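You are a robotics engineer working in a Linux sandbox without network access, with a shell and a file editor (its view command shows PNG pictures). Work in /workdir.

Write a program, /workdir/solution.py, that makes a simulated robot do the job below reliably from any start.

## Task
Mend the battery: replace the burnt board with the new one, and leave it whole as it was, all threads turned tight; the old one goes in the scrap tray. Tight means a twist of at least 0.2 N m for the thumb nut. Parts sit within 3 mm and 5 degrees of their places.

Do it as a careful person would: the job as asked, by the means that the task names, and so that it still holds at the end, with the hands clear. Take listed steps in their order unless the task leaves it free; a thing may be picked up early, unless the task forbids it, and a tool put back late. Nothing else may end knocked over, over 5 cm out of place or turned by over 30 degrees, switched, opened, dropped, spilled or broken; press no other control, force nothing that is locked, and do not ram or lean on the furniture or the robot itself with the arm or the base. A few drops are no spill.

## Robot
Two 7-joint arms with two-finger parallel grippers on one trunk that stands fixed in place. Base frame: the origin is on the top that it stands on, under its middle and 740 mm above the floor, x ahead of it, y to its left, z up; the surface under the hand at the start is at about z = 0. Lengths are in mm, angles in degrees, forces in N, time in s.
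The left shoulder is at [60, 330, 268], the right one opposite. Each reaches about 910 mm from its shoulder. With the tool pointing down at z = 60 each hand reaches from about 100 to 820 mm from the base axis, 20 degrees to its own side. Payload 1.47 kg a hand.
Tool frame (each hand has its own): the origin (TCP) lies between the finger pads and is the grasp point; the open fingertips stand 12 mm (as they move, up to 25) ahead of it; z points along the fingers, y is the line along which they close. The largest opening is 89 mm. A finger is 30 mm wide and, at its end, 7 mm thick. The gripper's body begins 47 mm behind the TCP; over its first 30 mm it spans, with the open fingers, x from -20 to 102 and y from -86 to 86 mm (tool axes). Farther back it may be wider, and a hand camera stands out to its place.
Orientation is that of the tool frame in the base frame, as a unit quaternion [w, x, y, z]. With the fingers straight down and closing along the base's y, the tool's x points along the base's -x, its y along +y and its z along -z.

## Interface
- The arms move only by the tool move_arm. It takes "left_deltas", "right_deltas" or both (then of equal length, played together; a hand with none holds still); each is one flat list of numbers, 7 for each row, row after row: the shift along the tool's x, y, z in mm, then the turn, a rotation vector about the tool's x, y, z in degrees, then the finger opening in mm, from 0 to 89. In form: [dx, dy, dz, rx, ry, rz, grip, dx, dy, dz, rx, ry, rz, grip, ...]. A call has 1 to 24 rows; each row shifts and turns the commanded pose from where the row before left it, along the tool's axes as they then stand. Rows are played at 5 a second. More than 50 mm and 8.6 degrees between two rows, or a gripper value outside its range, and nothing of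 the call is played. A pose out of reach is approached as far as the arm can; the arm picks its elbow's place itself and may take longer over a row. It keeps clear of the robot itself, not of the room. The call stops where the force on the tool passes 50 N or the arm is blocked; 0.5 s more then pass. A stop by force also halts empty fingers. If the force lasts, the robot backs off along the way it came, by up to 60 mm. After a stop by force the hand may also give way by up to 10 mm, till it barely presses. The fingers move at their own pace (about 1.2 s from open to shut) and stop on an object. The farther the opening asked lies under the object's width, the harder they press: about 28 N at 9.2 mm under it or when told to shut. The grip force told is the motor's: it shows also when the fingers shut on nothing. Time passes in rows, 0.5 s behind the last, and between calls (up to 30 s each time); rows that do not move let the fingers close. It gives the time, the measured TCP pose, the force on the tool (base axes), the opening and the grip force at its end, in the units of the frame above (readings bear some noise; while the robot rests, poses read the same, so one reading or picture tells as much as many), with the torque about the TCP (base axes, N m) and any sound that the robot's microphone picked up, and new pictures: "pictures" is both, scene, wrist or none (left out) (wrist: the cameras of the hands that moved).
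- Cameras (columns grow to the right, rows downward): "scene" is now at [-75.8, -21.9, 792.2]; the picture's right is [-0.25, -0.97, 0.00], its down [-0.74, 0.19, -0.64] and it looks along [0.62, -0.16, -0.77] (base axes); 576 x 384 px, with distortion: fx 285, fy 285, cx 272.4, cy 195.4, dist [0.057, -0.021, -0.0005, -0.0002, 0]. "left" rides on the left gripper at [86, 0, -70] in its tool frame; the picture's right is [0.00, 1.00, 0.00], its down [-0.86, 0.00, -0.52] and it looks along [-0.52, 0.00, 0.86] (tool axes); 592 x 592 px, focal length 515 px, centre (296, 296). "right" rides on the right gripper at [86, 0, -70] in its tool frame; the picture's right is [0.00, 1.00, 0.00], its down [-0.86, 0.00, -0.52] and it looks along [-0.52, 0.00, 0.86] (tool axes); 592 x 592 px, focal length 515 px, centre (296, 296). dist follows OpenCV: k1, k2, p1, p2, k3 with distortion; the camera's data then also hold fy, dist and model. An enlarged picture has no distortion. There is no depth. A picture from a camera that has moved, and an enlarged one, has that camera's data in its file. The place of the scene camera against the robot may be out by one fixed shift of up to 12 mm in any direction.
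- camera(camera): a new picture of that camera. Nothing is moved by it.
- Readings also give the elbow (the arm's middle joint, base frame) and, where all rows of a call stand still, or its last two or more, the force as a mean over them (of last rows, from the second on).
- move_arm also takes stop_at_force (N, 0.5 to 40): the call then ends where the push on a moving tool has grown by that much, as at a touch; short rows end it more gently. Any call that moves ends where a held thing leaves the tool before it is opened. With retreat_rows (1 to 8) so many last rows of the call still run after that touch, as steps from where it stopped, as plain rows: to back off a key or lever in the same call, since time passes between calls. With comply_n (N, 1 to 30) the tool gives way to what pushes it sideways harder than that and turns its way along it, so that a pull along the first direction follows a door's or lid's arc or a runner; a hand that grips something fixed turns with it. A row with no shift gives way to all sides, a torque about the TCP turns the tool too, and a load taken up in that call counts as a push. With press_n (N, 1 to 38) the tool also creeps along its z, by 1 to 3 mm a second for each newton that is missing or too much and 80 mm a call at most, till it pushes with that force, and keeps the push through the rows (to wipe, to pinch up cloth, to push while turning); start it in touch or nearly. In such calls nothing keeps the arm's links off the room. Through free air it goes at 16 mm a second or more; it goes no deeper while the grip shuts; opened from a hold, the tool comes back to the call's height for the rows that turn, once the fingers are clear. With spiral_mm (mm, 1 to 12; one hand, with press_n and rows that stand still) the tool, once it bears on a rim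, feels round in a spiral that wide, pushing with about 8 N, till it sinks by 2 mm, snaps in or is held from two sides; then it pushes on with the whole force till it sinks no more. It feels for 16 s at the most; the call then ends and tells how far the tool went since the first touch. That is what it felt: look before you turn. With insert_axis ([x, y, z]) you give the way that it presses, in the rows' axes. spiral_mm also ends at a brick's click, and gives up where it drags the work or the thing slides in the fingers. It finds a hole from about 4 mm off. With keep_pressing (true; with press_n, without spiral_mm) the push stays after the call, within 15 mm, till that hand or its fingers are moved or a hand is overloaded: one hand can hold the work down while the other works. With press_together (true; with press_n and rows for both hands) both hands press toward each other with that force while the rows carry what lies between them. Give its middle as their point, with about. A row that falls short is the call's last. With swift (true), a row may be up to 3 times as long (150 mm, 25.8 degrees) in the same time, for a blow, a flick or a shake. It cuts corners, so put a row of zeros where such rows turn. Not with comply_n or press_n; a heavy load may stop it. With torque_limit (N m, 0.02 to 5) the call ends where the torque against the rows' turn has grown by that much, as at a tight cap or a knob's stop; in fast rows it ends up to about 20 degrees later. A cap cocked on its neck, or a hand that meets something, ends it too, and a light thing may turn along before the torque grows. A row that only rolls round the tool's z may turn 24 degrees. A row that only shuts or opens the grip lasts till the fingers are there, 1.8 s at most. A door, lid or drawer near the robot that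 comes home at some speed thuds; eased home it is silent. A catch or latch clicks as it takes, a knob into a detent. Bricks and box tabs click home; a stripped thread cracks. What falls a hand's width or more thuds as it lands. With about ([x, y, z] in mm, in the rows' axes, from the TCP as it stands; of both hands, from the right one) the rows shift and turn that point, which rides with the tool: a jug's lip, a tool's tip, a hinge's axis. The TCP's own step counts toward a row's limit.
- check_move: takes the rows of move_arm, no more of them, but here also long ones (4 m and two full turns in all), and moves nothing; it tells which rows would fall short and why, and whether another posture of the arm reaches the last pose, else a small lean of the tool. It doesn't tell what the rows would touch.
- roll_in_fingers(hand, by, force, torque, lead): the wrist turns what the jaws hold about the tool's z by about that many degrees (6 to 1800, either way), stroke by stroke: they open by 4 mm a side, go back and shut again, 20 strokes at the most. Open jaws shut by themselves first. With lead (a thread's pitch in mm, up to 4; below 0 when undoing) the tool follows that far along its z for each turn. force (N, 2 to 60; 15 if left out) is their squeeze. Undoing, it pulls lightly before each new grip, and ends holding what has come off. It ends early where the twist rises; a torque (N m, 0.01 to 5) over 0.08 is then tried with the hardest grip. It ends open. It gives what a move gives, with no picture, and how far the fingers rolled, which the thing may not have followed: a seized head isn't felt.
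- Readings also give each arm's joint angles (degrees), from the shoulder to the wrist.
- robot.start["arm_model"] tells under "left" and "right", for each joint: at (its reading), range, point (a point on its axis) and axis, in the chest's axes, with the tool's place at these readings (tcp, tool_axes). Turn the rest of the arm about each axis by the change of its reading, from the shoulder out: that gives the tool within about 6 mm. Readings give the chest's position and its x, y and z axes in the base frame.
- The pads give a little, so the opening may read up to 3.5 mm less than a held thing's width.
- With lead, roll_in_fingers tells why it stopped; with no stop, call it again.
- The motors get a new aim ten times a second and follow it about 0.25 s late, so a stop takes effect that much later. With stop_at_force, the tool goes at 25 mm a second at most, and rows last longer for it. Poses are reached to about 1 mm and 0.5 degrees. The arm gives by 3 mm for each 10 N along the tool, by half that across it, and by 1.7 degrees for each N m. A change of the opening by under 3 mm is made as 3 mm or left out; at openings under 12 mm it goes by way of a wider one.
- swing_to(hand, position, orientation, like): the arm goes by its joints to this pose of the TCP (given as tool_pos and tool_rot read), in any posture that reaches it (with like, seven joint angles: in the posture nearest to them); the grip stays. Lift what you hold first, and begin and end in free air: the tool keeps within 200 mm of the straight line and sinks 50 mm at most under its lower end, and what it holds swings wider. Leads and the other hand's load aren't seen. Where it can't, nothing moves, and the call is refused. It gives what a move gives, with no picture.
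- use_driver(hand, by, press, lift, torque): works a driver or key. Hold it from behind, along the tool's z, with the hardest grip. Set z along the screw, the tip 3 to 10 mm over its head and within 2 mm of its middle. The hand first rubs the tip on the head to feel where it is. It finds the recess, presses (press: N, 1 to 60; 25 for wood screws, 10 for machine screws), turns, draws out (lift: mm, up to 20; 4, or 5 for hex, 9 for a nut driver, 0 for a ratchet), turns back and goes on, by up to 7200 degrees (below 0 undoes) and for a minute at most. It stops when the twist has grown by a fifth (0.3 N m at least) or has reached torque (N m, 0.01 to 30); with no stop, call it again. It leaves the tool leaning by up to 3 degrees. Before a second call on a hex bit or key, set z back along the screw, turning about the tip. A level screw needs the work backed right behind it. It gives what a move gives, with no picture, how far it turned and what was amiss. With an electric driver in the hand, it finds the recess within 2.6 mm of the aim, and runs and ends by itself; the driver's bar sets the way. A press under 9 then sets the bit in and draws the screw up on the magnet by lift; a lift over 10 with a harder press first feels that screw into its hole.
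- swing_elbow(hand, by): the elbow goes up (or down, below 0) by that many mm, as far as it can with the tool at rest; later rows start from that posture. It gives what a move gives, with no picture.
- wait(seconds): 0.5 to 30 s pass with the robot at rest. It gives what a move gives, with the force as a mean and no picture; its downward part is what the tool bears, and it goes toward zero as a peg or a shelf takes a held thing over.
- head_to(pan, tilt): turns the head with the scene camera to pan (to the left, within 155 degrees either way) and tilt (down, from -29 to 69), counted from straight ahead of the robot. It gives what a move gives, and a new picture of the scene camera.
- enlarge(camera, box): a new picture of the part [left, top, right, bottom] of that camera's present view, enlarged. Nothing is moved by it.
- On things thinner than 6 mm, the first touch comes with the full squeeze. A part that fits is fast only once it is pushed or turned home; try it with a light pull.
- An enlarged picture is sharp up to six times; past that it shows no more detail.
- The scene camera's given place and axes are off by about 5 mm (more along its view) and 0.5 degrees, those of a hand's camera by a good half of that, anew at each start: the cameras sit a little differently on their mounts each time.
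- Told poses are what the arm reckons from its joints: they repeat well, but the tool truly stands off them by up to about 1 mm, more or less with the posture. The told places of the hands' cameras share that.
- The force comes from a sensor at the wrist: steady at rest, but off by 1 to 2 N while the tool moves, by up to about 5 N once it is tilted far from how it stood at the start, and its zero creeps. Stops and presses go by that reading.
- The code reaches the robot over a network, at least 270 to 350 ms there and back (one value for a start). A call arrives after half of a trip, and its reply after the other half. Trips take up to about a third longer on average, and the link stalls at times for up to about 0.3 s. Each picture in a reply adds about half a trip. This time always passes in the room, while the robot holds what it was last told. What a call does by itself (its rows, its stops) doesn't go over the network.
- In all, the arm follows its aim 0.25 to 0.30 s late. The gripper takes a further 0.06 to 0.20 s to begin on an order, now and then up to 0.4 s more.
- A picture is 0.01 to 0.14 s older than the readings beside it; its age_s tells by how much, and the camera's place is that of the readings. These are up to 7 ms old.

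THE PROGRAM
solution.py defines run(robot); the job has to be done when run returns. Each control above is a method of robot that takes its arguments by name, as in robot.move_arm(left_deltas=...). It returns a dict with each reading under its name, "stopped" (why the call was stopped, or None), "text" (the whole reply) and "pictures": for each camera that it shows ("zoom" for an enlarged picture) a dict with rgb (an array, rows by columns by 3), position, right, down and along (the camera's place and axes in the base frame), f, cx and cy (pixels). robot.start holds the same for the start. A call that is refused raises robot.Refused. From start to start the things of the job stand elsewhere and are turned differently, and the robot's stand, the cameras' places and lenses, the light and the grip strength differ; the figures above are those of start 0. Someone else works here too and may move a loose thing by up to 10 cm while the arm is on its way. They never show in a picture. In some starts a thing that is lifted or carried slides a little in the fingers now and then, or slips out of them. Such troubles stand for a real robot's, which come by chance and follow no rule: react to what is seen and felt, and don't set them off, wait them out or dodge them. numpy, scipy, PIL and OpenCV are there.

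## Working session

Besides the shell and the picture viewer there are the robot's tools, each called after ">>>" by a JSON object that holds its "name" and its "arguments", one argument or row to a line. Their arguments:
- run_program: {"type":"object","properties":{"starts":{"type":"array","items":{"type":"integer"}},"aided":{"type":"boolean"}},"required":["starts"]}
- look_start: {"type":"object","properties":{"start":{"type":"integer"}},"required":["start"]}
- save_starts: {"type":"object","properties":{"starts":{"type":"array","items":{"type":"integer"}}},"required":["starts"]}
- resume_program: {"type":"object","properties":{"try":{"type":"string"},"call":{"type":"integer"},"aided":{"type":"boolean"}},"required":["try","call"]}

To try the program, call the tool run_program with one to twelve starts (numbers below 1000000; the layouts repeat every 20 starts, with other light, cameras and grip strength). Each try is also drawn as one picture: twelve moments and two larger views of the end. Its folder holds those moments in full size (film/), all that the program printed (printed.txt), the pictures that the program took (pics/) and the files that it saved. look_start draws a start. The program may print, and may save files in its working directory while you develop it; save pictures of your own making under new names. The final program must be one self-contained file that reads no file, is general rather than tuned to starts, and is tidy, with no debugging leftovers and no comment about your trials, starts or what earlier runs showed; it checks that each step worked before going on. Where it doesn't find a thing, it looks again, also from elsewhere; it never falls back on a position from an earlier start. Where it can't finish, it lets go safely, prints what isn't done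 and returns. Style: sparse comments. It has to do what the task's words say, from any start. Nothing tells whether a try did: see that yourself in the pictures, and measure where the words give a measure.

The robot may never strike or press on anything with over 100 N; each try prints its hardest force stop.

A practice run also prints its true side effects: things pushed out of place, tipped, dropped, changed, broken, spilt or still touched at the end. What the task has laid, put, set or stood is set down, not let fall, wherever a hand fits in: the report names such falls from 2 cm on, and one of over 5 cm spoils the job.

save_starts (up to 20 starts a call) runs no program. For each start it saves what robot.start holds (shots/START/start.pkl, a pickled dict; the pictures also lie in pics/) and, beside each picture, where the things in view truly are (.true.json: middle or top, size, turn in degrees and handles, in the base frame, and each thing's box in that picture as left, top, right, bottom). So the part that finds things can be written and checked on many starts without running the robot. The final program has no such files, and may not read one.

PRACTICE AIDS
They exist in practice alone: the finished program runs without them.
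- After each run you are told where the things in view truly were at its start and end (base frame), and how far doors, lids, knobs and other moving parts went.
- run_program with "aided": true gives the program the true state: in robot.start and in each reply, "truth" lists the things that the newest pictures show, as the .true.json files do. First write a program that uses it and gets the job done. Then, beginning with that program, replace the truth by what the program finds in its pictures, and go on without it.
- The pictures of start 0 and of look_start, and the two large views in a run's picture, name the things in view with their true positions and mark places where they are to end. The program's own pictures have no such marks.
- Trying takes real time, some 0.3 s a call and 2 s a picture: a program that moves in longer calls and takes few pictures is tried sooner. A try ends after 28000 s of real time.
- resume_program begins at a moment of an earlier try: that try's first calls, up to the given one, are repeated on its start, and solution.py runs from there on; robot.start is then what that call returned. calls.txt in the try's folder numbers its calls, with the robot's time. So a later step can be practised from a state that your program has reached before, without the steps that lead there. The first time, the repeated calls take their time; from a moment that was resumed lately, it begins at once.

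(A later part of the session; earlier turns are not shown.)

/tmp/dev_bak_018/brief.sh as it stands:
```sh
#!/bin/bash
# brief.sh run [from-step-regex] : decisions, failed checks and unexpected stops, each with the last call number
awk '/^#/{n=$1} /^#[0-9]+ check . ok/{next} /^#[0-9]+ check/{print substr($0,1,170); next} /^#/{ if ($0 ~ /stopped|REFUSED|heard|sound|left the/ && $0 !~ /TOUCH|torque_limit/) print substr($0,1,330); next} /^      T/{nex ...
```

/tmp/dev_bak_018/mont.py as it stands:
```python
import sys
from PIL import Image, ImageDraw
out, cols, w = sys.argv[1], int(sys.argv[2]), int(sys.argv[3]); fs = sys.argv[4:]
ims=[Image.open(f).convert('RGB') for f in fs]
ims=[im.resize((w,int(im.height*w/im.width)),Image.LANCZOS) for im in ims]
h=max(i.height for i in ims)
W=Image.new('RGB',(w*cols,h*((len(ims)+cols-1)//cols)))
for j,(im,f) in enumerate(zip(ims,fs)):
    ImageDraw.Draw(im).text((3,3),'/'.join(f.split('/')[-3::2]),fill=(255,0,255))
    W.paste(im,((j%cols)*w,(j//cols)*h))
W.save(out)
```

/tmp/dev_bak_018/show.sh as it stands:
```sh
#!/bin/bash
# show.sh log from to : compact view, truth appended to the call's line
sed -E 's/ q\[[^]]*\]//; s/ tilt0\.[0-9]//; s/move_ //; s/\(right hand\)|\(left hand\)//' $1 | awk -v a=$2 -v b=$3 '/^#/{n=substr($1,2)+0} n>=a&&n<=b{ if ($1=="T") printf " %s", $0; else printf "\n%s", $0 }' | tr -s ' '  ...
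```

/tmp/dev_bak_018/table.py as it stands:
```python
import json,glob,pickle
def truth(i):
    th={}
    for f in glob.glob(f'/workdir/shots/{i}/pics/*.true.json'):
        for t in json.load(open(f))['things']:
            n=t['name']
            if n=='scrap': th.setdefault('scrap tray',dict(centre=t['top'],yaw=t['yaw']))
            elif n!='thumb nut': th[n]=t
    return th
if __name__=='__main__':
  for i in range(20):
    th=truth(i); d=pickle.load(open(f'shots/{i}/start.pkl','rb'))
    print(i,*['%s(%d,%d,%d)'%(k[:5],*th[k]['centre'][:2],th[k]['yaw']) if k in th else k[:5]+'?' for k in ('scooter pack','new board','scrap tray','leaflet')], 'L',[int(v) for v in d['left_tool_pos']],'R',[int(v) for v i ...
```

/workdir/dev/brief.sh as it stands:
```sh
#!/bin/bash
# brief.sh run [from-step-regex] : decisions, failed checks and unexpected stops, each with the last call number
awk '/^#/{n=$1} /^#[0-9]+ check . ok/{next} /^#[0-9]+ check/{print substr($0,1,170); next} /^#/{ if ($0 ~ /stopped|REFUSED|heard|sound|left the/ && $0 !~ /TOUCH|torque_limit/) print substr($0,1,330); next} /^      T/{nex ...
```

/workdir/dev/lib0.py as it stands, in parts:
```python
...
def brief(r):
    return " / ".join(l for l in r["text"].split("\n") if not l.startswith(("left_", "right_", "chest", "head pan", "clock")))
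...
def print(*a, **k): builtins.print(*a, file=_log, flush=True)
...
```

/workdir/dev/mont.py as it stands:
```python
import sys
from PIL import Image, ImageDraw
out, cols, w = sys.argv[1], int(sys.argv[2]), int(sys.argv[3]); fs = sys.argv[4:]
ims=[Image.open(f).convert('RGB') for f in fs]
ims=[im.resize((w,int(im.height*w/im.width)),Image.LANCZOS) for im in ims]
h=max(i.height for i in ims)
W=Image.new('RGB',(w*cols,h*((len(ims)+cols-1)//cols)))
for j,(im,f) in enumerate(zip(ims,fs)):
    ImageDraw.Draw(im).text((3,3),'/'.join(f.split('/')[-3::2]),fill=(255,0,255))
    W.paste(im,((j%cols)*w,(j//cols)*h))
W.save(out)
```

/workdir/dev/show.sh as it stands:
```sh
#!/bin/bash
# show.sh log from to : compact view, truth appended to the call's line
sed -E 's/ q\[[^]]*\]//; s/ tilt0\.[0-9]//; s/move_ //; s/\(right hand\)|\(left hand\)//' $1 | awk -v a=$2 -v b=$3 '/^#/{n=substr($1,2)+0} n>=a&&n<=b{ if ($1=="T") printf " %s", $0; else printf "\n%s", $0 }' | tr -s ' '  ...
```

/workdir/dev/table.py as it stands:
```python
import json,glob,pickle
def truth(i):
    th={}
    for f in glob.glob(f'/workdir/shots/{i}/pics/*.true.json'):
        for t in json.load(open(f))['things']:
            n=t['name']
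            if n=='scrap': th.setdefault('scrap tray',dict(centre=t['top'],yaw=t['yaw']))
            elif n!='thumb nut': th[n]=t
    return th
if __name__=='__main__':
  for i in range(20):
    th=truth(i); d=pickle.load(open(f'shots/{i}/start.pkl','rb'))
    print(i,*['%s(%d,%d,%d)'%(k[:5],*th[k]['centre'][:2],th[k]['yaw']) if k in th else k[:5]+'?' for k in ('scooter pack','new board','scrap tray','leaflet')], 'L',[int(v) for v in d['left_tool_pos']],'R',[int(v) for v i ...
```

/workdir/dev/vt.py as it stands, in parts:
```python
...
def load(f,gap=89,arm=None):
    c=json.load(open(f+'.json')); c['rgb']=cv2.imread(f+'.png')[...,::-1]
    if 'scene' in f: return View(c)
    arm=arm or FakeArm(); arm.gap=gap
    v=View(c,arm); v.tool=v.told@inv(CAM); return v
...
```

```bash
cd /workdir; cat dev/vt.py; dev/show.sh runs/021_start107/log.txt 358 366 260; ls runs/021_start107/pics | grep png | tr '\n' ' ' | cut -c1-1500
```

```text
"""offline helpers"""
import sys,json,glob,pickle,os,time
os.chdir('/workdir'); sys.path.insert(0,'dev')
for f in ('a_geom','b_arm','c_view','d_shapes'):
    if os.path.exists(f'dev/{f}.py'): exec(compile(open(f'dev/{f}.py').read(),f,'exec'))
from table import truth
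np.set_printoptions(precision=2,suppress=True,linewidth=200)
CAM=pose((86,0,-70)); CAM[:3,:3]=Rotation.from_matrix(np.array([[0,1,0],[-.8565,0,-.516],[-.516,0,.8565]]).T).as_matrix()
class FakeArm:
    def __init__(s): s.mount=np.eye(4); s.gap=89; s.tool=np.eye(4)
def load(f,gap=89,arm=None):
    c=json.load(open(f+'.json')); c['rgb']=cv2.imread(f+'.png')[...,::-1]
    if 'scene' in f: return View(c)
    arm=arm or FakeArm(); arm.gap=gap
    v=View(c,arm); v.tool=v.told@inv(CAM); return v
def classes(v):
    o=np.zeros_like(v.rgb)
    for k,c in dict(green=(0,160,0),yellow=(255,255,0),blue=(0,0,255),red=(255,0,0),grey=(170,170,170)).items(): o+=v.layers[k][...,None]*c
    return np.clip(o,0,255).astype('u1')
def sheet(ims,cols,w,out='tmp/a.png'):
    ims=[cv2.resize(np.uint8(i),(w,int(w*i.shape[0]/i.shape[1])),interpolation=cv2.INTER_AREA) for i in ims]
    h=max(i.shape[0] for i in ims); ims=[np.pad(i,((0,h-i.shape[0]),(0,0),(0,0))) for i in ims]
    while len(ims)%cols: ims.append(ims[0]*0)
    cv2.imwrite(out,np.vstack([np.hstack(ims[j:j+cols]) for j in range(0,len(ims),cols)])[...,::-1])
def show(T): return '(%.2f %.2f %.2f | yaw %.2f tilt %.2f)'%(*T[:3,3],yaw_of(T),tilt_of(T))
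def draw(v,shape,T,k=1,reach=3):
    o=cv2.resize(np.uint8(v.rgb),None,fx=k,fy=k,interpolation=cv2.INTER_CUBIC)
    for rim in shape.rims:
        for p in v.project(apply(T,rim.points)): cv2.circle(o,tuple(np.int32((p+.5)*k)),0,(0,255,255),-1)
        P,f,a,n=edge_points(v,T,rim,reach)
        for p,m in zip(f,((v.project(apply(T,P))-f)*a).sum(1)): cv2.circle(o,tuple(np.int32((p+.5)*k)),1,(255,0,255) if abs(m)<1 else (255,0,0),-1)
    return o
def resid(views,shape,T):
    for rim in shape.rims:
        out=[]
        for v in views:
            P,f,a,n=edge_points(v,T,rim,3); m=-((v.project(apply(T,P))-f)*a).sum(1)
            out.append('%3d/%3d %5.2f±%.2f'%(len(m),n,np.median(m),np.std(m)) if len(m) else '      -           ')
        print('  %-10s'%rim.layer,*out)
def sides(views,rim,T,reach=5):
    """edge offsets in mm, by outward normal"""
    for v in views:
        P,f,a,n=edge_points(v,T,rim,reach)
        if not len(P): continue
        idx=[np.argmin(norm(rim.points[:,:2]-p[:2])) for p in P]; N=rim.normals[idx]
        p0=v.project(apply(T,P)); k=((v.project(apply(T,P+.1*N))-p0)*a).sum(1)/.1; d=((f-p0)*a).sum(1)/k
        print('   ',*['%s %5.2f(%2d)'%(nm,np.median(d[N@e>.7]),(N@e>.7).sum()) if (N@e>.7).sum()>2 else nm+'    -     ' for nm,e in (('-x',-X),('+x',X),('-y',-Y),('+y',Y))])

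#358 R t714 n2 g13.2 p[360.5,-299.1,82.0] yaw-89.8 F[-0.1,0.4,-0.9] Mz-0.02 gap25.6/28 T (thumbn,[361,-299,63],-108,0)
#359 check R ok
#360 R t720 n24 g13.2 p[299.2,-226.9,165.8] yaw63.3 F[0.0,0.3,-0.7] Mz-0.03 gap25.2/28 T (thumbn,[299,-227,143],47,1)
#361 R t724 n14 g13.2 p[259.9,-191.4,174.7] yaw154.7 F[0.0,0.3,-0.8] Mz-0.02 gap25.2/28 T (thumbn,[260,-192,152],138,1)
#362 R {'pictures': 'wrist'} t725 n1 g13.2 p[259.9,-191.5,174.7] yaw154.6 F[-0.1,0.3,-0.8] Mz-0.02 gap25.2/28 
 in hand thumb nut [-0.22 0.45 -2.67] [ 0.31 -1.29 0. ] 1.00 1 (259.9 -191.9 145.0|-115.4 1.3)
 pack (259.4 -93.8 0.1|-90.0 0.0) 0.98
#363 R t726 n3 g13.2 p[258.0,-193.3,116.3] yaw154.6 tilt1.2 F[0.0,0.1,-0.5] Mz-0.02 gap25.2/28 T (thumbn,[259,-193,94],138,1)
#364 R {'pictures': 'wrist'} t728 n1 g13.2 p[258.2,-193.3,116.4] yaw154.6 tilt1.2 F[0.2,0.1,-0.6] Mz-0.01 gap25.2/28 
 in hand thumb nut [-0.21 -0.14 -0.12] [-0.24 0.17 0. ] 0.99 1 (259.1 -193.8 86.6|-115.4 0.4)
#365 R t729 n2 g13.2 p[258.5,-193.2,114.0] yaw154.7 tilt1.1 F[-0.1,0.2,-0.8] Mz-0.02 gap25.2/28 T (thumbn,[259,-194,92],138,0)
#366 R t730 n2 g13.2 p[258.4,-193.2,114.8] yaw154.7 tilt1.1 F[0.0,0.2,-0.9] Mz-0.02 gap25.2/28 T (thumbn,[259,-193,93],138,0)
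000_left.png 000_right.png 000_scene.png 001_scene.png 007_left.png 011_left.png 015_left.png 019_left.png 020_scene.png 023_right.png 027_right.png 031_right.png 035_right.png 036_scene.png 042_left.png 046_left.png 050_left.png 053_left.png 057_left.png 064_right.png 068_right.png 072_right.png 075_right.png 079_right.png 083_right.png 106_right.png 116_right.png 121_right.png 143_right.png 153_right.png 157_right.png 169_right.png 177_right.png 189_left.png 201_left.png 211_left.png 222_right.png 236_right.png 280_right.png 293_right.png 303_right.png 307_right.png 318_right.png 327_right.png 330_right.png 341_right.png 343_right.png 396_right.png 400_right.png 410_right.png 412_right.png 417_right.png 427_right.png 441_right.png 455_right.png 472_right.png 528_right.png 
```

```bash
cd /workdir; python3 - <<'E'
import json,glob
for run,ts in (('021_start112',(448,465,478)),('021_start107',(725,728))):
    for f in sorted(glob.glob(f'runs/{run}/pics/*t.json')):
        c=json.load(open(f)); 
        if f.endswith('000_left.json'): print(c.keys())
        if 'true' in f: continue
        k=int(f.split('/')[-1][:3])
        if (run.endswith('112') and 195<k<240) or (run.endswith('107') and 390<k<430): print(f,c['position'])
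E
```

```text
dict_keys(['position', 'right', 'down', 'along', 'f', 'cx', 'cy', 'age_s'])
runs/021_start112/pics/198_left.json [256.2, -156.3, 217.6]
runs/021_start112/pics/209_left.json [178.9, -392.0, 171.8]
runs/021_start112/pics/218_left.json [173.5, -393.2, 172.5]
runs/021_start112/pics/234_left.json [185.5, 78.2, 123.7]
dict_keys(['position', 'right', 'down', 'along', 'f', 'cx', 'cy', 'age_s'])
runs/021_start107/pics/396_right.json [218.4, 23.2, 214.3]
runs/021_start107/pics/400_right.json [360.4, -386.6, 167.4]
runs/021_start107/pics/410_right.json [182.2, -155.1, 244.7]
runs/021_start107/pics/412_right.json [179.2, -156.9, 184.8]
runs/021_start107/pics/417_right.json [179.3, -156.3, 185.2]
runs/021_start107/pics/427_right.json [181.0, -156.4, 185.3]
```

```bash
cd /workdir; python3 dev/mont.py tmp/a.png 3 592 runs/021_start112/pics/234_left.png runs/021_start112/pics/243_left.png runs/021_start112/pics/251_left.png runs/021_start107/pics/410_right.png runs/021_start107/pics/412_right.png runs/021_start107/pics/528_right.png
```

```text
(no output)
```

View /workdir/tmp/a.png

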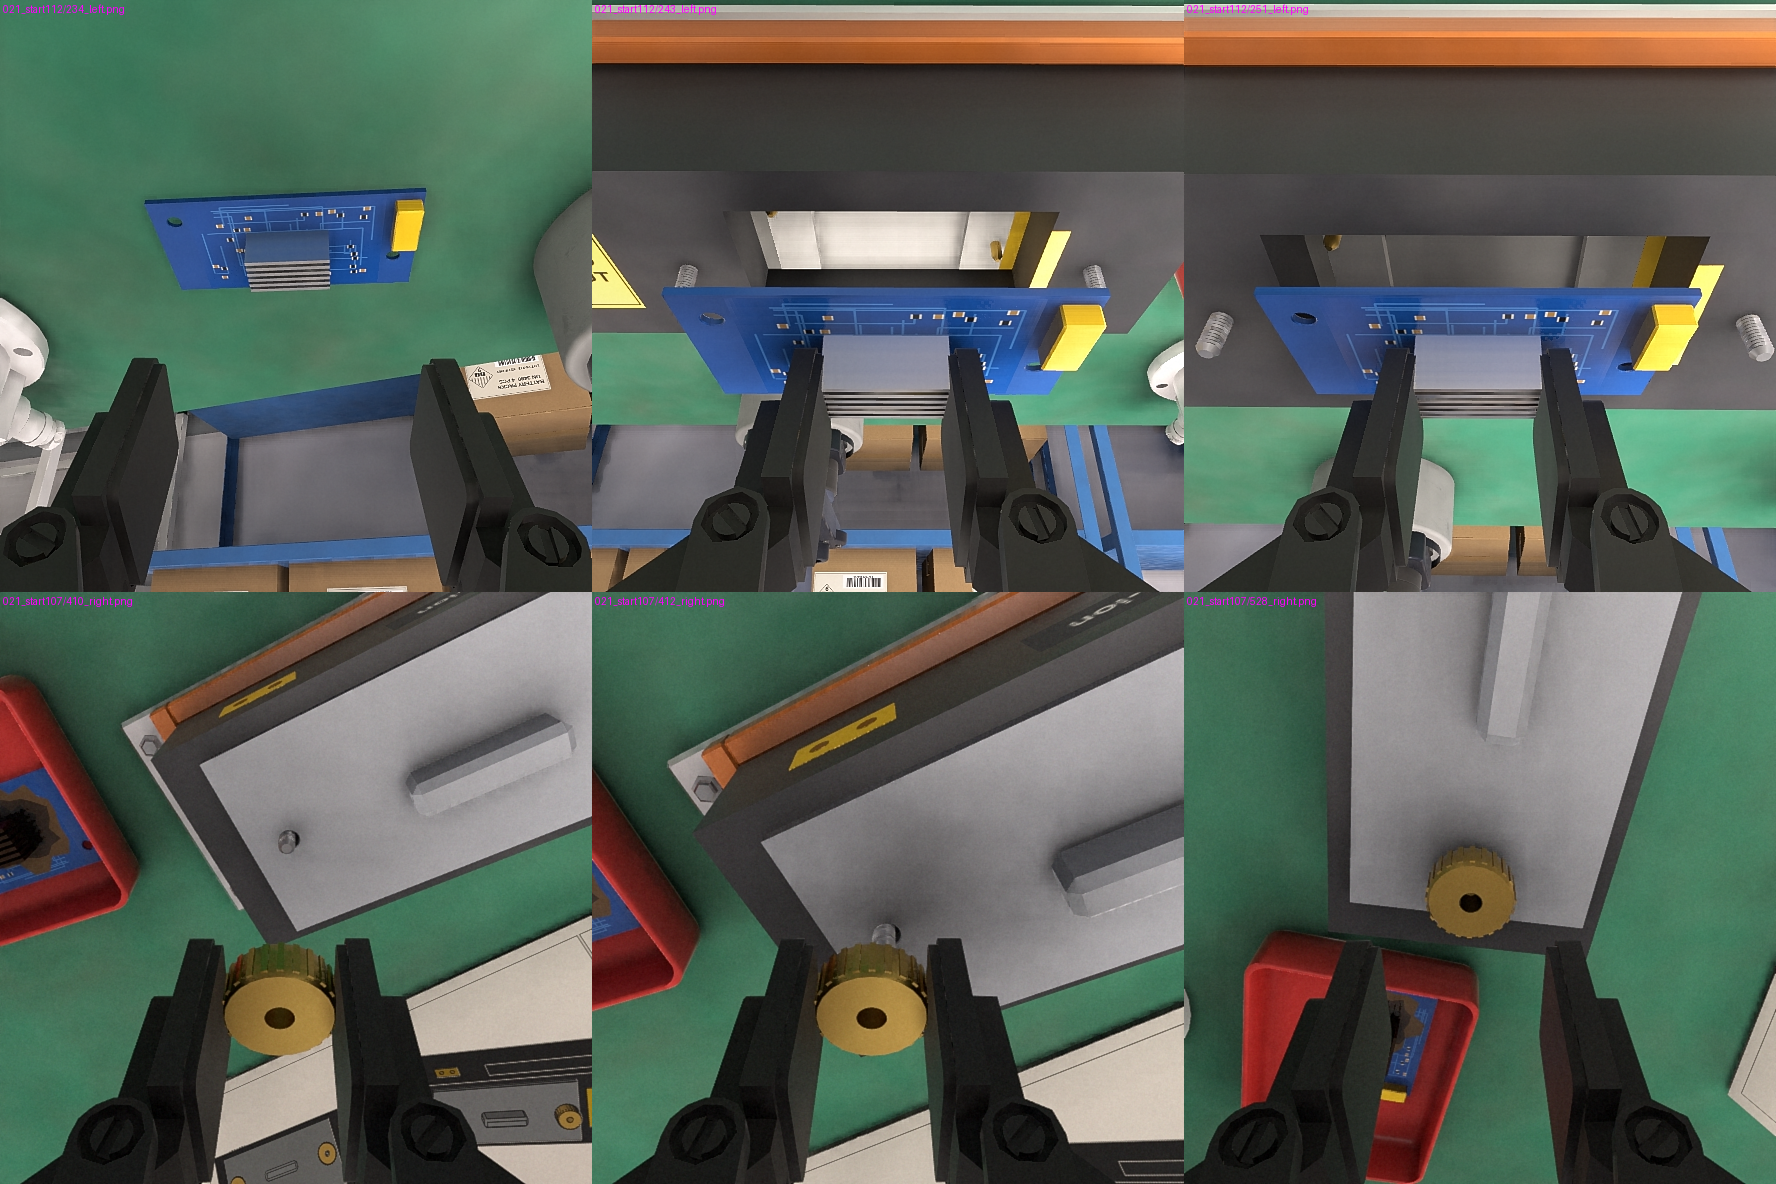

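```bash
cd /workdir; cat > dev/odd.sh <<'E'
#!/bin/bash
# odd.sh run-prefix... : only the unusual lines
for r in "$@"; do for d in /workdir/runs/$r*; do echo "=== $(basename $d) $(tail -1 $d/calls.txt)"; /workdir/dev/brief.sh $(basename $d)/ 2>/dev/null | awk '
/ check [LR] /{c++; next}
/ way /{next}
/ seen /{ for(i=1;i<=NF;i++) if ($i ~ /^[01]\.[0-9][0-9]$/) { if ($i < 0.8 || $NF != 0) print; break }; next}
/ pack \(/{ if ($NF < 0.7 && $NF > 0) print; next}
/ in hand /{ n=split($0,a,"]"); split(a[3],b," "); if (b[1] < 0.8 || b[2] > 1) print; next}
/ put .*height/{ if ($NF > 1.5 || $NF < -1.5) print; next}
/ nut \[/{ if ($NF > 79 || $0 !~ /\[0\. 0\. 0\.\]/) print; next}
/ spot /{ for(i=1;i<=NF;i++) if ($i ~ /^-?[01]\.[0-9][0-9]$/) { if ($i < 0.65) print; break }; next}
/ == | back | twists| strokes 10| seated| calibrated/{next}
{print} END{print "failed checks:", c+0}' | cut -c1-200; done; done
E
chmod +x dev/odd.sh; sed -i 's#/workdir/runs/$1\*/log.txt#$(ls -d /workdir/runs/${1%/}$([[ $1 == */ ]] || echo "*") | head -1)/log.txt#' dev/brief.sh; dev/odd.sh 021_start101 021_start108 021_start111 021_start113 021_start115 021_start116 021_start118 021_start119
```

```text
=== 021_start101 332 749.9 s move_arm
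#133 in hand burnt board [-0.39 -0.31 0.16] [-0.09 0.16 -0.09] 0.77 1 (203.8 -303.8 72.9|-73.3 0.1)
#133 seen scrap tray 0.58 (220.8 -313.6 -0.0|111.5 0.0) 0
#190 put hatch [0. 0. 0.] height 11.02
#276 pack (159.2 9.7 0.0|-90.0 0.0) 0.29
#305 strokes 9 turns 5.975
#328 closed 0.88
failed checks: 0
=== 021_start108 321 730.2 s move_arm
#317 closed 0.82
failed checks: 0
=== 021_start111 461 943.2 s move_arm
#3 spot new board 0.44 (714.7 377.0 0.0|89.1 0.0)
#200 put new board [0. 0. 0.] height 4.38
#206 put new board [0. 0. 0.] height 4.66
#213 put new board [1.4 0. 0. ] height 9.73
#220 put new board [-1.4 0. 0. ] height 9.68
#227 put new board [0.7 1.21 0. ] height 9.15
#234 put new board [-0.7 -1.21 0. ] height 4.56
#241 put new board [-0.7 1.21 0. ] height 9.69
#245 put new board [ 0.7 -1.21 0. ] height 4.56
#256 put new board [0. 0. 0.] height 4.66
#281 seen new board 0.76 (259.6 229.2 50.5|-89.8 0.0) 0
#284 seen hatch 0.24 (216.8 529.3 -0.1|150.2 0.0) 0
#284 MISSING hatch
#332 nut [0. 0. 0.] height 80.18
#403 pack (259.9 259.1 0.0|-90.0 0.0) 0.28
#457 closed 0.97
failed checks: 25
=== 021_start113 321 741.4 s move_arm
#264 pack (258.7 59.2 0.0|-90.2 0.0) 0.20
#317 closed 0.91
failed checks: 0
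=== 021_start115 101 274.3 s move_arm
#84 move_ R t248 n12 g13.0 p[269.7,-97.4,115.6] yaw153.4 tilt0.5 q[80,-23,-33,156,-18,45,-91] F[-0.9,0.6,2.9] Mz-0.01 gap25.1/24 stopped in row 3 (right hand): the force on the tool passed its limit a
#85 step()
#85 self.carry(nut)
#85 elif (setter or self.put)(arm, targets):
#85 ~~~~~~~~~~~~~~~~~~~~^^^^^^^^^^^^^^
#85 thing, goal = arm.held, self.bring_over(arm, goals)
#85 ~~~~~~~~~~~~~~~^^^^^^^^^^^^
#85 if self.travel(arm, backed(T, HOVER), [T]):
#85 ~~~~~~~~~~~^^^^^^^^^^^^^^^^^^^^^^^^^^^^
#85 arm.follow(stations)
#85 raise Trouble(f"the {self.side} arm was stopped ({stopped})")
#85 <run_path>.Trouble: the right arm was stopped (stopped in row 3 (right hand): the force on the tool passed its limit at 50 N (the readings are from after the stop); the commanded pose is now the m
failed checks: 0
=== 021_start116 346 756.7 s move_arm
#42 move_ R t129 n2 g13.0 p[540.7,-159.2,41.4] yaw-90.3 tilt0.5 q[75,44,-60,115,49,51,77] F[0.4,0.3,-0.4] Mz0.00 gap13.1/0 stopped in row 2 (right hand): the held thing left the tool; the commanded po
#42 MISSING thumb nut
#155 put burnt board [0. 0. 0.] height 5.63
#288 in hand thumb nut [-0.47 0.04 -2.71] [-0.19 -0.83 -0. ] 0.71 6 (640.4 -39.0 145.4|56.9 0.6)
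#342 closed 0.89
failed checks: 0
=== 021_start118 373 820.6 s move_arm
#3 spot new board 0.41 (697.3 186.3 0.0|95.5 0.0)
#71 in hand thumb nut [-1.35 0.8 2.5 ] [-0.27 1.19 0. ] 0.62 6 (278.0 -79.1 69.7|-0.1 1.2)
#140 seen scrap tray 0.79 (152.0 -71.9 0.3|94.2 0.0) 0
#208 MISSING thumb nut
#294 nut [0. 0. 0.] height 79.88
#300 nut [0. 0. 0.] height 79.93
#306 nut [1.4 0. 0. ] height 79.83
#313 nut [-1.4 0. 0. ] height 79.84
#317 nut [0.7 1.21 0. ] height 79.94
#322 nut [-0.7 -1.21 0. ] height 77.44
#369 closed 0.96
failed checks: 0
=== 021_start119 349 766.2 s move_arm
#160 put new board [0. 0. 0.] height 6.73
#162 in hand new board [-0.66 0.21 -5.19] [ 0.08 -1.64 -0.07] 0.77 1 (258.3 27.5 75.3|-90.0 1.7)
#180 MISSING hatch
#203 put hatch [0. 0. 0.] height 10.93
#291 pack (258.8 58.8 0.0|-89.9 0.0) 0.15
#345 closed 0.89
failed checks: 0
```

```bash
cd /workdir; dev/show.sh runs/021_start111/log.txt 186 208 200 | grep -v " sight "; echo ....; dev/show.sh runs/021_start118/log.txt 286 302 200 | grep -v " sight "
```

```text
#186 L t422 n2 g36.0 p[168.6,469.6,65.4] yaw54.4 tilt14.9 F[-0.5,-0.1,0.1] Mz0.02 gap36.0/0 T (service,[187,547,11],-30,0)
#187 L t423 n2 g36.0 p[171.3,470.4,66.3] yaw54.4 tilt14.4 F[-0.6,0.0,0.2] Mz0.02 gap36.0/0 
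#188 L t424 n2 g36.0 p[171.2,470.6,66.3] yaw54.2 tilt14.8 F[-0.6,0.0,0.2] Mz0.02 gap36.0/0 
#189 L {'stop_at_force': 8} t427 n9 g36.0 p[165.2,463.2,31.3] yaw54.5 tilt14.8 F[-0.3,-0.1,0.2] Mz0.02 gap36.0/0 
#190 L t429 n1 g17.0 p[165.2,463.1,31.2] yaw54.4 tilt14.8 F[-0.6,-0.1,0.7] Mz0.03 gap30.1/28 T (newboa,[164,462,8],-36,0)
#191 L {'stop_at_force': 12} t431 n5 g17.0 p[165.3,462.9,50.9] yaw54.4 tilt14.8 F[-0.6,0.0,-0.2] Mz0.02 gap30.1/28 T (newboa,[164,462,28],-36,0)
#192 L t432 n2 g17.0 p[165.3,463.1,85.6] yaw54.4 tilt14.9 F[-0.6,0.0,-0.3] Mz0.02 gap30.1/28 T (newboa,[164,462,63],-36,0)
#193 check L ok
#194 L t435 n11 g17.0 p[278.8,228.9,148.3] yaw0.1 tilt15.2 F[-1.0,0.2,-0.2] Mz0.01 gap30.1/27 T (newboa,[277,229,125],-90,0)
#195 L {'pictures': 'wrist'} t436 n1 g17.0 p[278.7,229.4,148.3] yaw0.2 tilt15.2 F[-1.1,0.2,-0.3] Mz0.01 gap30.1/28 T (newboa,[277,230,125],-90,0)
 in hand new board [ 0.64 -0.04 2.27] [-0.03 5.21 -0.07] 0.81 1 (276.8 229.4 119.0|-89.8 5.4)
 pack (259.4 259.8 0.1|-89.8 0.0) 0.96
#196 L t438 n3 g17.0 p[257.4,229.4,108.6] yaw0.2 tilt10.0 F[-0.9,0.3,-0.1] Mz0.02 gap30.1/28 T (newboa,[258,230,85],-90,5)
#197 L t440 n2 g17.0 p[258.4,229.4,109.4] yaw0.2 tilt9.5 F[-1.1,0.3,-0.2] Mz0.02 gap30.1/28 T (newboa,[259,230,86],-90,5)
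#198 L t441 n2 g17.0 p[259.3,230.1,109.2] yaw0.2 tilt10.1 F[-1.0,0.2,-0.1] Mz0.01 gap30.1/28 T (newboa,[260,230,86],-90,5)
#199 L t442 n2 g17.0 p[257.9,229.7,108.7] yaw0.7 tilt9.5 F[-0.8,0.3,-0.2] Mz0.00 gap30.1/28 T (newboa,[259,230,86],-90,5)
#200 L {'stop_at_force': 4} t447 n22 g17.0 p[257.9,230.1,83.7] yaw0.3 tilt9.4 F[-0.3,-0.1,0.5] Mz-0.02 gap30.1/28 stopped in row 20 : TOUCH T (newboa,[259,230,60],-90,5)
 put new board [0. 0. 0.] height 4.38
#201 L t448 n2 g17.0 p[256.2,228.8,108.7] yaw0.4 tilt9.8 F[-1.0,0.2,-0.2] Mz0.01 gap30.1/28 T (newboa,[257,229,86],-90,5)
#202 L {'pictures': 'wrist'} t449 n1 g17.0 p[256.2,228.8,108.6] yaw0.4 tilt9.8 F[-1.0,0.2,-0.3] Mz0.01 gap30.1/28 T (newboa,[257,229,85],-90,5)
 in hand new board [-0.5 0.14 0.49] [-0.12 0.06 0.12] 0.84 1 (256.6 228.8 79.8|-89.5 0.3)
#203 L t451 n2 g17.0 p[257.1,229.1,108.4] yaw0.4 tilt9.8 F[-1.0,0.3,-0.4] Mz0.01 gap30.1/27 T (newboa,[258,229,85],-90,5)
#204 L t452 n2 g17.0 p[258.7,229.4,109.4] yaw0.0 tilt9.7 F[-0.9,0.4,-0.4] Mz0.01 gap30.1/28 T (newboa,[259,230,86],-90,5)
#205 L t453 n2 g17.0 p[259.3,230.1,108.8] yaw0.0 tilt9.7 F[-1.2,0.4,-0.4] Mz0.01 gap30.1/28 T (newboa,[260,230,86],-90,5)
#206 L {'stop_at_force': 4} t458 n22 g17.0 p[259.2,230.4,83.5] yaw0.0 tilt10.1 F[-1.7,0.8,0.4] Mz0.06 gap30.1/28 stopped in row 18 : TOUCH T (newboa,[260,231,60],-90,5)
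 put new board [0. 0. 0.] height 4.66
#207 L t459 n2 g17.0 p[257.3,229.2,108.9] yaw0.2 tilt9.8 F[-1.2,0.5,-0.4] Mz0.01 gap30.1/28 T (newboa,[258,230,86],-90,5)
#208 L {'pictures': 'wrist'} t460 n1 g17.0 p[257.0,229.3,108.7] yaw0.2 tilt9.8 F[-1.1,0.5,-0.3] Mz0.01 gap30.1/28 
 in hand new board [ 0.51 0.1 -0.13] [-0.04 -0.16 0.07] 0.86 1 (257.9 229.6 79.7|-89.7 0.1)
....

#286 R t652 n2 g13.2 p[140.2,140.1,81.9] yaw179.9 F[-0.6,0.4,-0.5] Mz0.00 gap25.2/28 T (thumbn,[140,141,63],132,0)
#287 check R ok
#288 R t655 n9 g13.2 p[260.5,58.8,175.2] yaw-176.8 F[-0.1,0.5,-0.6] Mz0.00 gap25.2/28 T (thumbn,[261,59,156],135,0)
#289 R {'pictures': 'wrist'} t656 n1 g13.2 p[260.3,59.1,175.3] yaw-176.8 F[-0.3,0.5,-0.7] Mz0.00 gap25.2/28 
 in hand thumb nut [-0.06 0.02 0.45] [ 0.22 -0.25 0. ] 0.89 1 (260.4 59.2 148.7|3.2 0.1)
 pack (259.2 157.2 0.0|-90.0 0.0) 0.82
#290 R t658 n3 g13.2 p[260.4,57.0,113.5] yaw-176.8 F[-0.7,0.5,-1.0] Mz0.00 gap25.2/28 T (thumbn,[261,58,95],135,0)
#291 R {'pictures': 'wrist'} t659 n1 g13.2 p[260.5,57.2,113.6] yaw-176.8 F[-0.4,0.5,-0.8] Mz0.00 gap25.2/28 
 in hand thumb nut [ 0.08 -0.25 -0.07] [-0.1 0.11 0. ] 0.92 1 (260.5 57.5 87.0|3.2 0.1)
#292 R t660 n2 g13.2 p[260.6,57.4,111.9] yaw-176.8 F[-0.2,0.7,-0.8] Mz0.00 gap25.2/28 T (thumbn,[261,58,93],135,0)
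#293 R t661 n2 g13.2 p[259.6,56.8,111.7] yaw-176.8 F[-0.2,0.4,-0.7] Mz0.00 gap25.2/28 T (thumbn,[260,57,93],135,0)
#294 R {'stop_at_force': 4} t664 n9 g13.2 p[259.7,56.4,106.5] yaw-176.8 F[-0.7,0.0,0.2] Mz0.00 gap25.2/28 stopped in row 8 : TOUCH T (thumbn,[260,57,88],135,0)
 nut [0. 0. 0.] height 79.88
#295 R t665 n2 g13.2 p[260.6,56.5,113.4] yaw-176.8 F[-0.3,0.2,-0.7] Mz0.00 gap25.2/28 T (thumbn,[261,57,95],135,0)
#296 R {'pictures': 'wrist'} t666 n1 g13.2 p[260.6,56.6,113.4] yaw-176.8 F[-0.5,0.4,-0.8] Mz0.00 gap25.2/28 
 in hand thumb nut [-0.06 -0.07 0.14] [-0.08 -0.08 -0. ] 0.90 1 (260.7 57.0 86.9|3.2 0.2)
#297 R t668 n2 g13.2 p[260.6,56.7,111.4] yaw-176.8 F[-0.5,0.2,-0.9] Mz-0.01 gap25.2/28 T (thumbn,[261,57,92],135,0)
#298 R t669 n2 g13.2 p[259.4,57.4,111.1] yaw-176.9 F[-0.4,0.5,-0.9] Mz0.00 gap25.2/28 T (thumbn,[260,58,92],135,0)
#299 R t670 n2 g13.2 p[259.4,56.8,111.7] yaw-176.9 F[-0.3,0.3,-0.7] Mz0.00 gap25.2/28 T (thumbn,[260,57,93],135,0)
#300 R {'stop_at_force': 4} t673 n9 g13.2 p[259.4,57.0,106.4] yaw-176.8 F[-0.5,0.0,0.2] Mz0.00 gap25.2/28 stopped in row 8 : TOUCH T (thumbn,[260,58,88],135,0)
 nut [0. 0. 0.] height 79.93
#301 R t674 n2 g13.2 p[259.0,56.8,113.4] yaw-176.8 F[-0.4,0.2,-0.9] Mz-0.01 gap25.2/28 T (thumbn,[260,57,95],135,0)
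#302 R t675 n2 g13.2 p[259.2,56.8,111.0] yaw-176.8 F[-0.1,0.3,-0.8] Mz0.01 gap25.2/28 T (thumbn,[259,57,92],135,0)
```

```bash
cd /workdir; dev/show.sh runs/021_start101/log.txt 182 198 200 | grep -v " sight "; echo ....; dev/show.sh runs/021_start119/log.txt 196 210 200 | grep -v " sight "; grep -h "calibrated" runs/021*/log.txt
```

```text
#182 R t434 n2 g0.0 p[261.2,320.1,86.1] yaw-29.9 F[-0.1,-0.1,-1.0] Mz0.00 gap12.0/28 T (service,[261,320,66],150,0)
#183 check R ok
#184 R t440 n21 g0.0 p[156.4,-18.4,168.3] yaw90.1 F[-0.2,0.0,-0.8] Mz-0.01 gap12.0/28 T (service,[156,-18,148],-90,0)
#185 R {'pictures': 'wrist'} t441 n1 g0.0 p[156.5,-18.1,168.4] yaw90.1 F[-0.2,0.0,-0.8] Mz-0.01 gap12.0/28 T (service,[156,-17,148],-90,0)
 in hand hatch [ 0.24 0.4 -0.58] [-0.16 -0.19 -0.09] 0.94 1 (155.9 -17.7 137.3|-90.0 0.5)
 pack (159.0 10.4 0.0|-90.0 0.0) 0.00
#186 R t442 n2 g0.0 p[156.2,-18.8,128.7] yaw90.1 F[-0.1,0.0,-0.8] Mz-0.01 gap12.0/28 T (service,[156,-18,109],-90,0)
#187 R t443 n2 g0.0 p[160.1,-19.0,129.5] yaw90.1 F[-0.2,0.1,-0.9] Mz-0.02 gap12.0/28 T (service,[160,-18,109],-90,0)
#188 R t444 n2 g0.0 p[158.8,-19.9,129.3] yaw90.1 F[-0.2,0.0,-0.9] Mz-0.02 gap12.0/28 T (service,[159,-20,109],-90,1)
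#189 R t446 n2 g0.0 p[160.0,-20.0,129.0] yaw90.1 F[-0.2,0.0,-0.8] Mz-0.01 gap12.0/28 T (service,[160,-20,109],-90,0)
#190 R {'stop_at_force': 4} t449 n22 g0.0 p[159.8,-19.2,110.1] yaw90.1 F[-0.1,-0.2,-0.7] Mz-0.01 gap12.0/27 stopped in row 14 : TOUCH T (service,[160,-19,90],-90,0)
 put hatch [0. 0. 0.] height 11.02
#191 R t451 n2 g0.0 p[155.8,-18.7,129.6] yaw90.2 F[-0.1,0.0,-0.9] Mz-0.01 gap12.0/28 T (service,[156,-18,109],-90,0)
#192 R {'pictures': 'wrist'} t452 n1 g0.0 p[156.0,-18.5,129.8] yaw90.2 F[0.0,0.0,-0.9] Mz-0.01 gap12.0/28 
 in hand hatch [ 0.31 -0.26 -0.18] [ 0.49 -0.06 -0.06] 0.91 1 (155.8 -17.9 98.5|-90.0 0.5)
#193 R t453 n2 g0.0 p[155.9,-18.6,129.8] yaw90.1 F[-0.2,-0.1,-1.0] Mz-0.01 gap12.0/28 
#194 R t454 n2 g0.0 p[159.0,-19.9,129.4] yaw90.1 F[-0.3,0.1,-0.9] Mz-0.01 gap12.0/28 T (service,[159,-20,109],-90,0)
#195 R {'stop_at_force': 4} t460 n22 g0.0 p[159.1,-20.1,98.8] yaw90.2 F[-0.1,0.2,-0.4] Mz-0.02 gap12.0/28 stopped in row 22 : TOUCH T (service,[159,-20,79],-90,0)
 put hatch [0. 0. 0.] height -0.47
#196 R t462 n1 g28.0 p[159.1,-20.0,98.8] yaw90.2 F[0.0,0.0,-0.1] Mz-0.01 gap28.0/0 
#197 R t463 n3 g28.0 p[158.8,-19.5,168.8] yaw90.1 F[0.0,0.0,-0.2] Mz-0.01 gap28.0/0 
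#198 R t465 n1 g60.0 p[158.8,-19.4,168.7] yaw90.1 F[0.0,0.1,-0.2] Mz-0.01 gap59.9/0 
....

#196 check R ok
#197 R t450 n17 g0.0 p[258.4,28.2,168.4] yaw90.3 F[0.5,-0.1,-0.6] Mz0.00 gap12.0/28 T (service,[258,29,148],-90,0)
#198 R {'pictures': 'wrist'} t451 n1 g0.0 p[258.6,27.8,168.3] yaw90.2 F[0.6,-0.1,-0.6] Mz0.00 gap12.0/28 T (service,[258,28,148],-90,0)
 in hand hatch [-0.2 0.53 -0.27] [ 0.11 -0.07 0.23] 0.92 1 (258.1 27.6 137.5|-89.6 0.1)
 pack (258.7 59.8 0.0|-90.0 0.0) 0.00
#199 R t453 n2 g0.0 p[259.0,28.2,128.5] yaw89.8 F[0.1,-0.2,-0.5] Mz0.00 gap12.0/28 T (service,[259,29,108],-90,0)
#200 R t454 n2 g0.0 p[259.2,30.5,129.8] yaw89.8 F[0.4,0.0,-0.6] Mz0.00 gap12.0/28 T (service,[259,31,109],-90,0)
#201 R t455 n2 g0.0 p[259.4,29.5,127.7] yaw89.7 F[0.3,0.2,-0.7] Mz0.00 gap12.0/28 T (service,[259,30,107],-90,0)
#202 R t456 n2 g0.0 p[259.4,30.4,129.5] yaw89.8 F[0.1,-0.1,-0.6] Mz0.00 gap12.0/28 T (service,[259,31,109],-90,1)
#203 R {'stop_at_force': 4} t460 n22 g0.0 p[259.5,30.1,109.7] yaw89.7 F[0.4,-0.2,-0.4] Mz0.01 gap12.0/27 stopped in row 14 : TOUCH T (service,[260,31,90],-90,1)
 put hatch [0. 0. 0.] height 10.93
#204 R t461 n2 g0.0 p[259.1,27.7,129.0] yaw89.7 F[0.3,0.0,-0.8] Mz0.00 gap12.0/28 T (service,[259,28,109],-90,0)
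#205 R {'pictures': 'wrist'} t462 n1 g0.0 p[259.1,27.8,128.8] yaw89.7 F[0.4,0.0,-0.7] Mz0.00 gap12.0/28 
 in hand hatch [0.35 0.28 0.32] [-0.21 0.06 0.01] 0.91 1 (258.3 27.9 98.4|-90.1 0.1)
#206 R t464 n2 g0.0 p[260.0,27.9,128.9] yaw89.7 F[0.4,-0.3,-0.8] Mz0.00 gap12.0/28 T (service,[260,28,109],-90,0)
#207 R t465 n2 g0.0 p[259.0,29.9,128.6] yaw89.7 F[0.1,0.1,-0.9] Mz0.00 gap12.0/28 T (service,[259,31,109],-90,0)
#208 R t466 n2 g0.0 p[260.2,29.9,128.4] yaw90.2 F[0.6,0.1,-0.9] Mz0.00 gap12.0/28 T (service,[260,30,108],-90,0)
#209 R t468 n2 g0.0 p[259.2,29.7,127.7] yaw89.8 F[0.3,-0.2,-1.0] Mz0.00 gap12.0/28 T (service,[259,30,108],-90,0)
#210 R {'stop_at_force': 4} t473 n22 g0.0 p[259.8,30.1,98.6] yaw89.7 F[-0.2,-0.2,1.3] Mz0.02 gap12.0/28 stopped in row 22 : TOUCH T (service,[260,30,79],-90,0)
 put hatch [0. 0. 0.] height 0.15
   calibrated left (159.9 10.0 0.0|-89.9 0.1) 0.93 [-1.15 -0.75  1.52] [0.33 0.14 0.09]
   calibrated right (159.5 10.1 0.0|-90.0 0.1) 0.95 [-1.85  0.41  4.86] [-0.12 -0.21  0.02]
   calibrated left (260.0 -40.0 -0.0|-89.9 0.1) 0.90 [-0.54 -4.22  6.97] [ 0.16 -0.07  0.02]
   calibrated right (258.4 -40.7 0.0|-90.0 0.1) 0.89 [0.67 0.5  1.71] [-0.11  0.37 -0.13]
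   calibrated left (260.3 -89.5 0.0|-90.0 0.1) 0.93 [2.12 0.88 2.31] [ 0.11  0.   -0.02]
   calibrated right (260.0 -91.3 -0.0|-90.1 0.1) 0.88 [3.55 1.87 4.73] [0.07 0.07 0.14]
   calibrated left (259.4 -40.5 -0.0|-90.1 0.1) 0.91 [ 4.63 -1.02  3.65] [ 0.11 -0.29  0.22]
   calibrated right (260.2 -39.4 0.0|-89.9 0.1) 0.88 [ 5.07 -3.4  -2.06] [ 0.1  -0.1  -0.08]
   calibrated left (259.5 259.8 0.1|-89.9 0.0) 0.86 [-1.95  3.44 -3.8 ] [-0.09  0.25  0.04]
   calibrated right (259.9 259.6 0.0|-90.1 0.1) 0.93 [-1.5  -1.31 -1.95] [-0.04  0.11 -0.26]
   calibrated left (259.9 -40.0 -0.0|-89.8 0.2) 0.92 [ 0.64  0.38 -5.7 ] [ 0.2  -0.16 -0.1 ]
   calibrated right (258.9 -40.1 -0.0|-90.1 0.1) 0.94 [-1.99 -1.56 -0.93] [ 0.16 -0.37  0.09]
   calibrated left (260.3 58.9 -0.0|-90.0 0.0) 0.89 [-3.36  3.03  2.53] [ 0.03 -0.14  0.17]
   calibrated right (259.1 59.7 0.0|-90.0 0.1) 0.95 [-2.61  2.93  0.4 ] [-0.21 -0.02  0.21]
   calibrated left (260.8 -38.9 -0.1|-89.8 0.0) 0.89 [0.27 1.39 0.99] [ 0.09 -0.33 -0.38]
   calibrated right (260.3 -40.5 -0.0|-90.0 0.0) 0.91 [-2.24 -3.26  0.96] [ 0.1  -0.11  0.13]
   calibrated right (539.9 -39.7 0.0|0.1 0.1) 0.92 [ 1.79  1.53 -1.84] [ 0.05  0.13 -0.04]
   calibrated left (259.9 159.2 0.0|-89.8 0.1) 0.92 [ 1.63 -1.18  4.21] [-0.07 -0.18 -0.08]
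   calibrated right (259.8 159.6 -0.0|-90.1 0.1) 0.93 [-2.58  3.21  4.52] [0.28 0.17 0.25]
   calibrated left (260.3 60.3 -0.0|-89.9 0.1) 0.90 [-1.14  0.69 -3.36] [ 0.16  0.23 -0.28]
   calibrated right (259.4 59.5 -0.0|-89.9 0.0) 0.95 [-3.58  3.11 -4.01] [ 0.14  0.26 -0.16]
```

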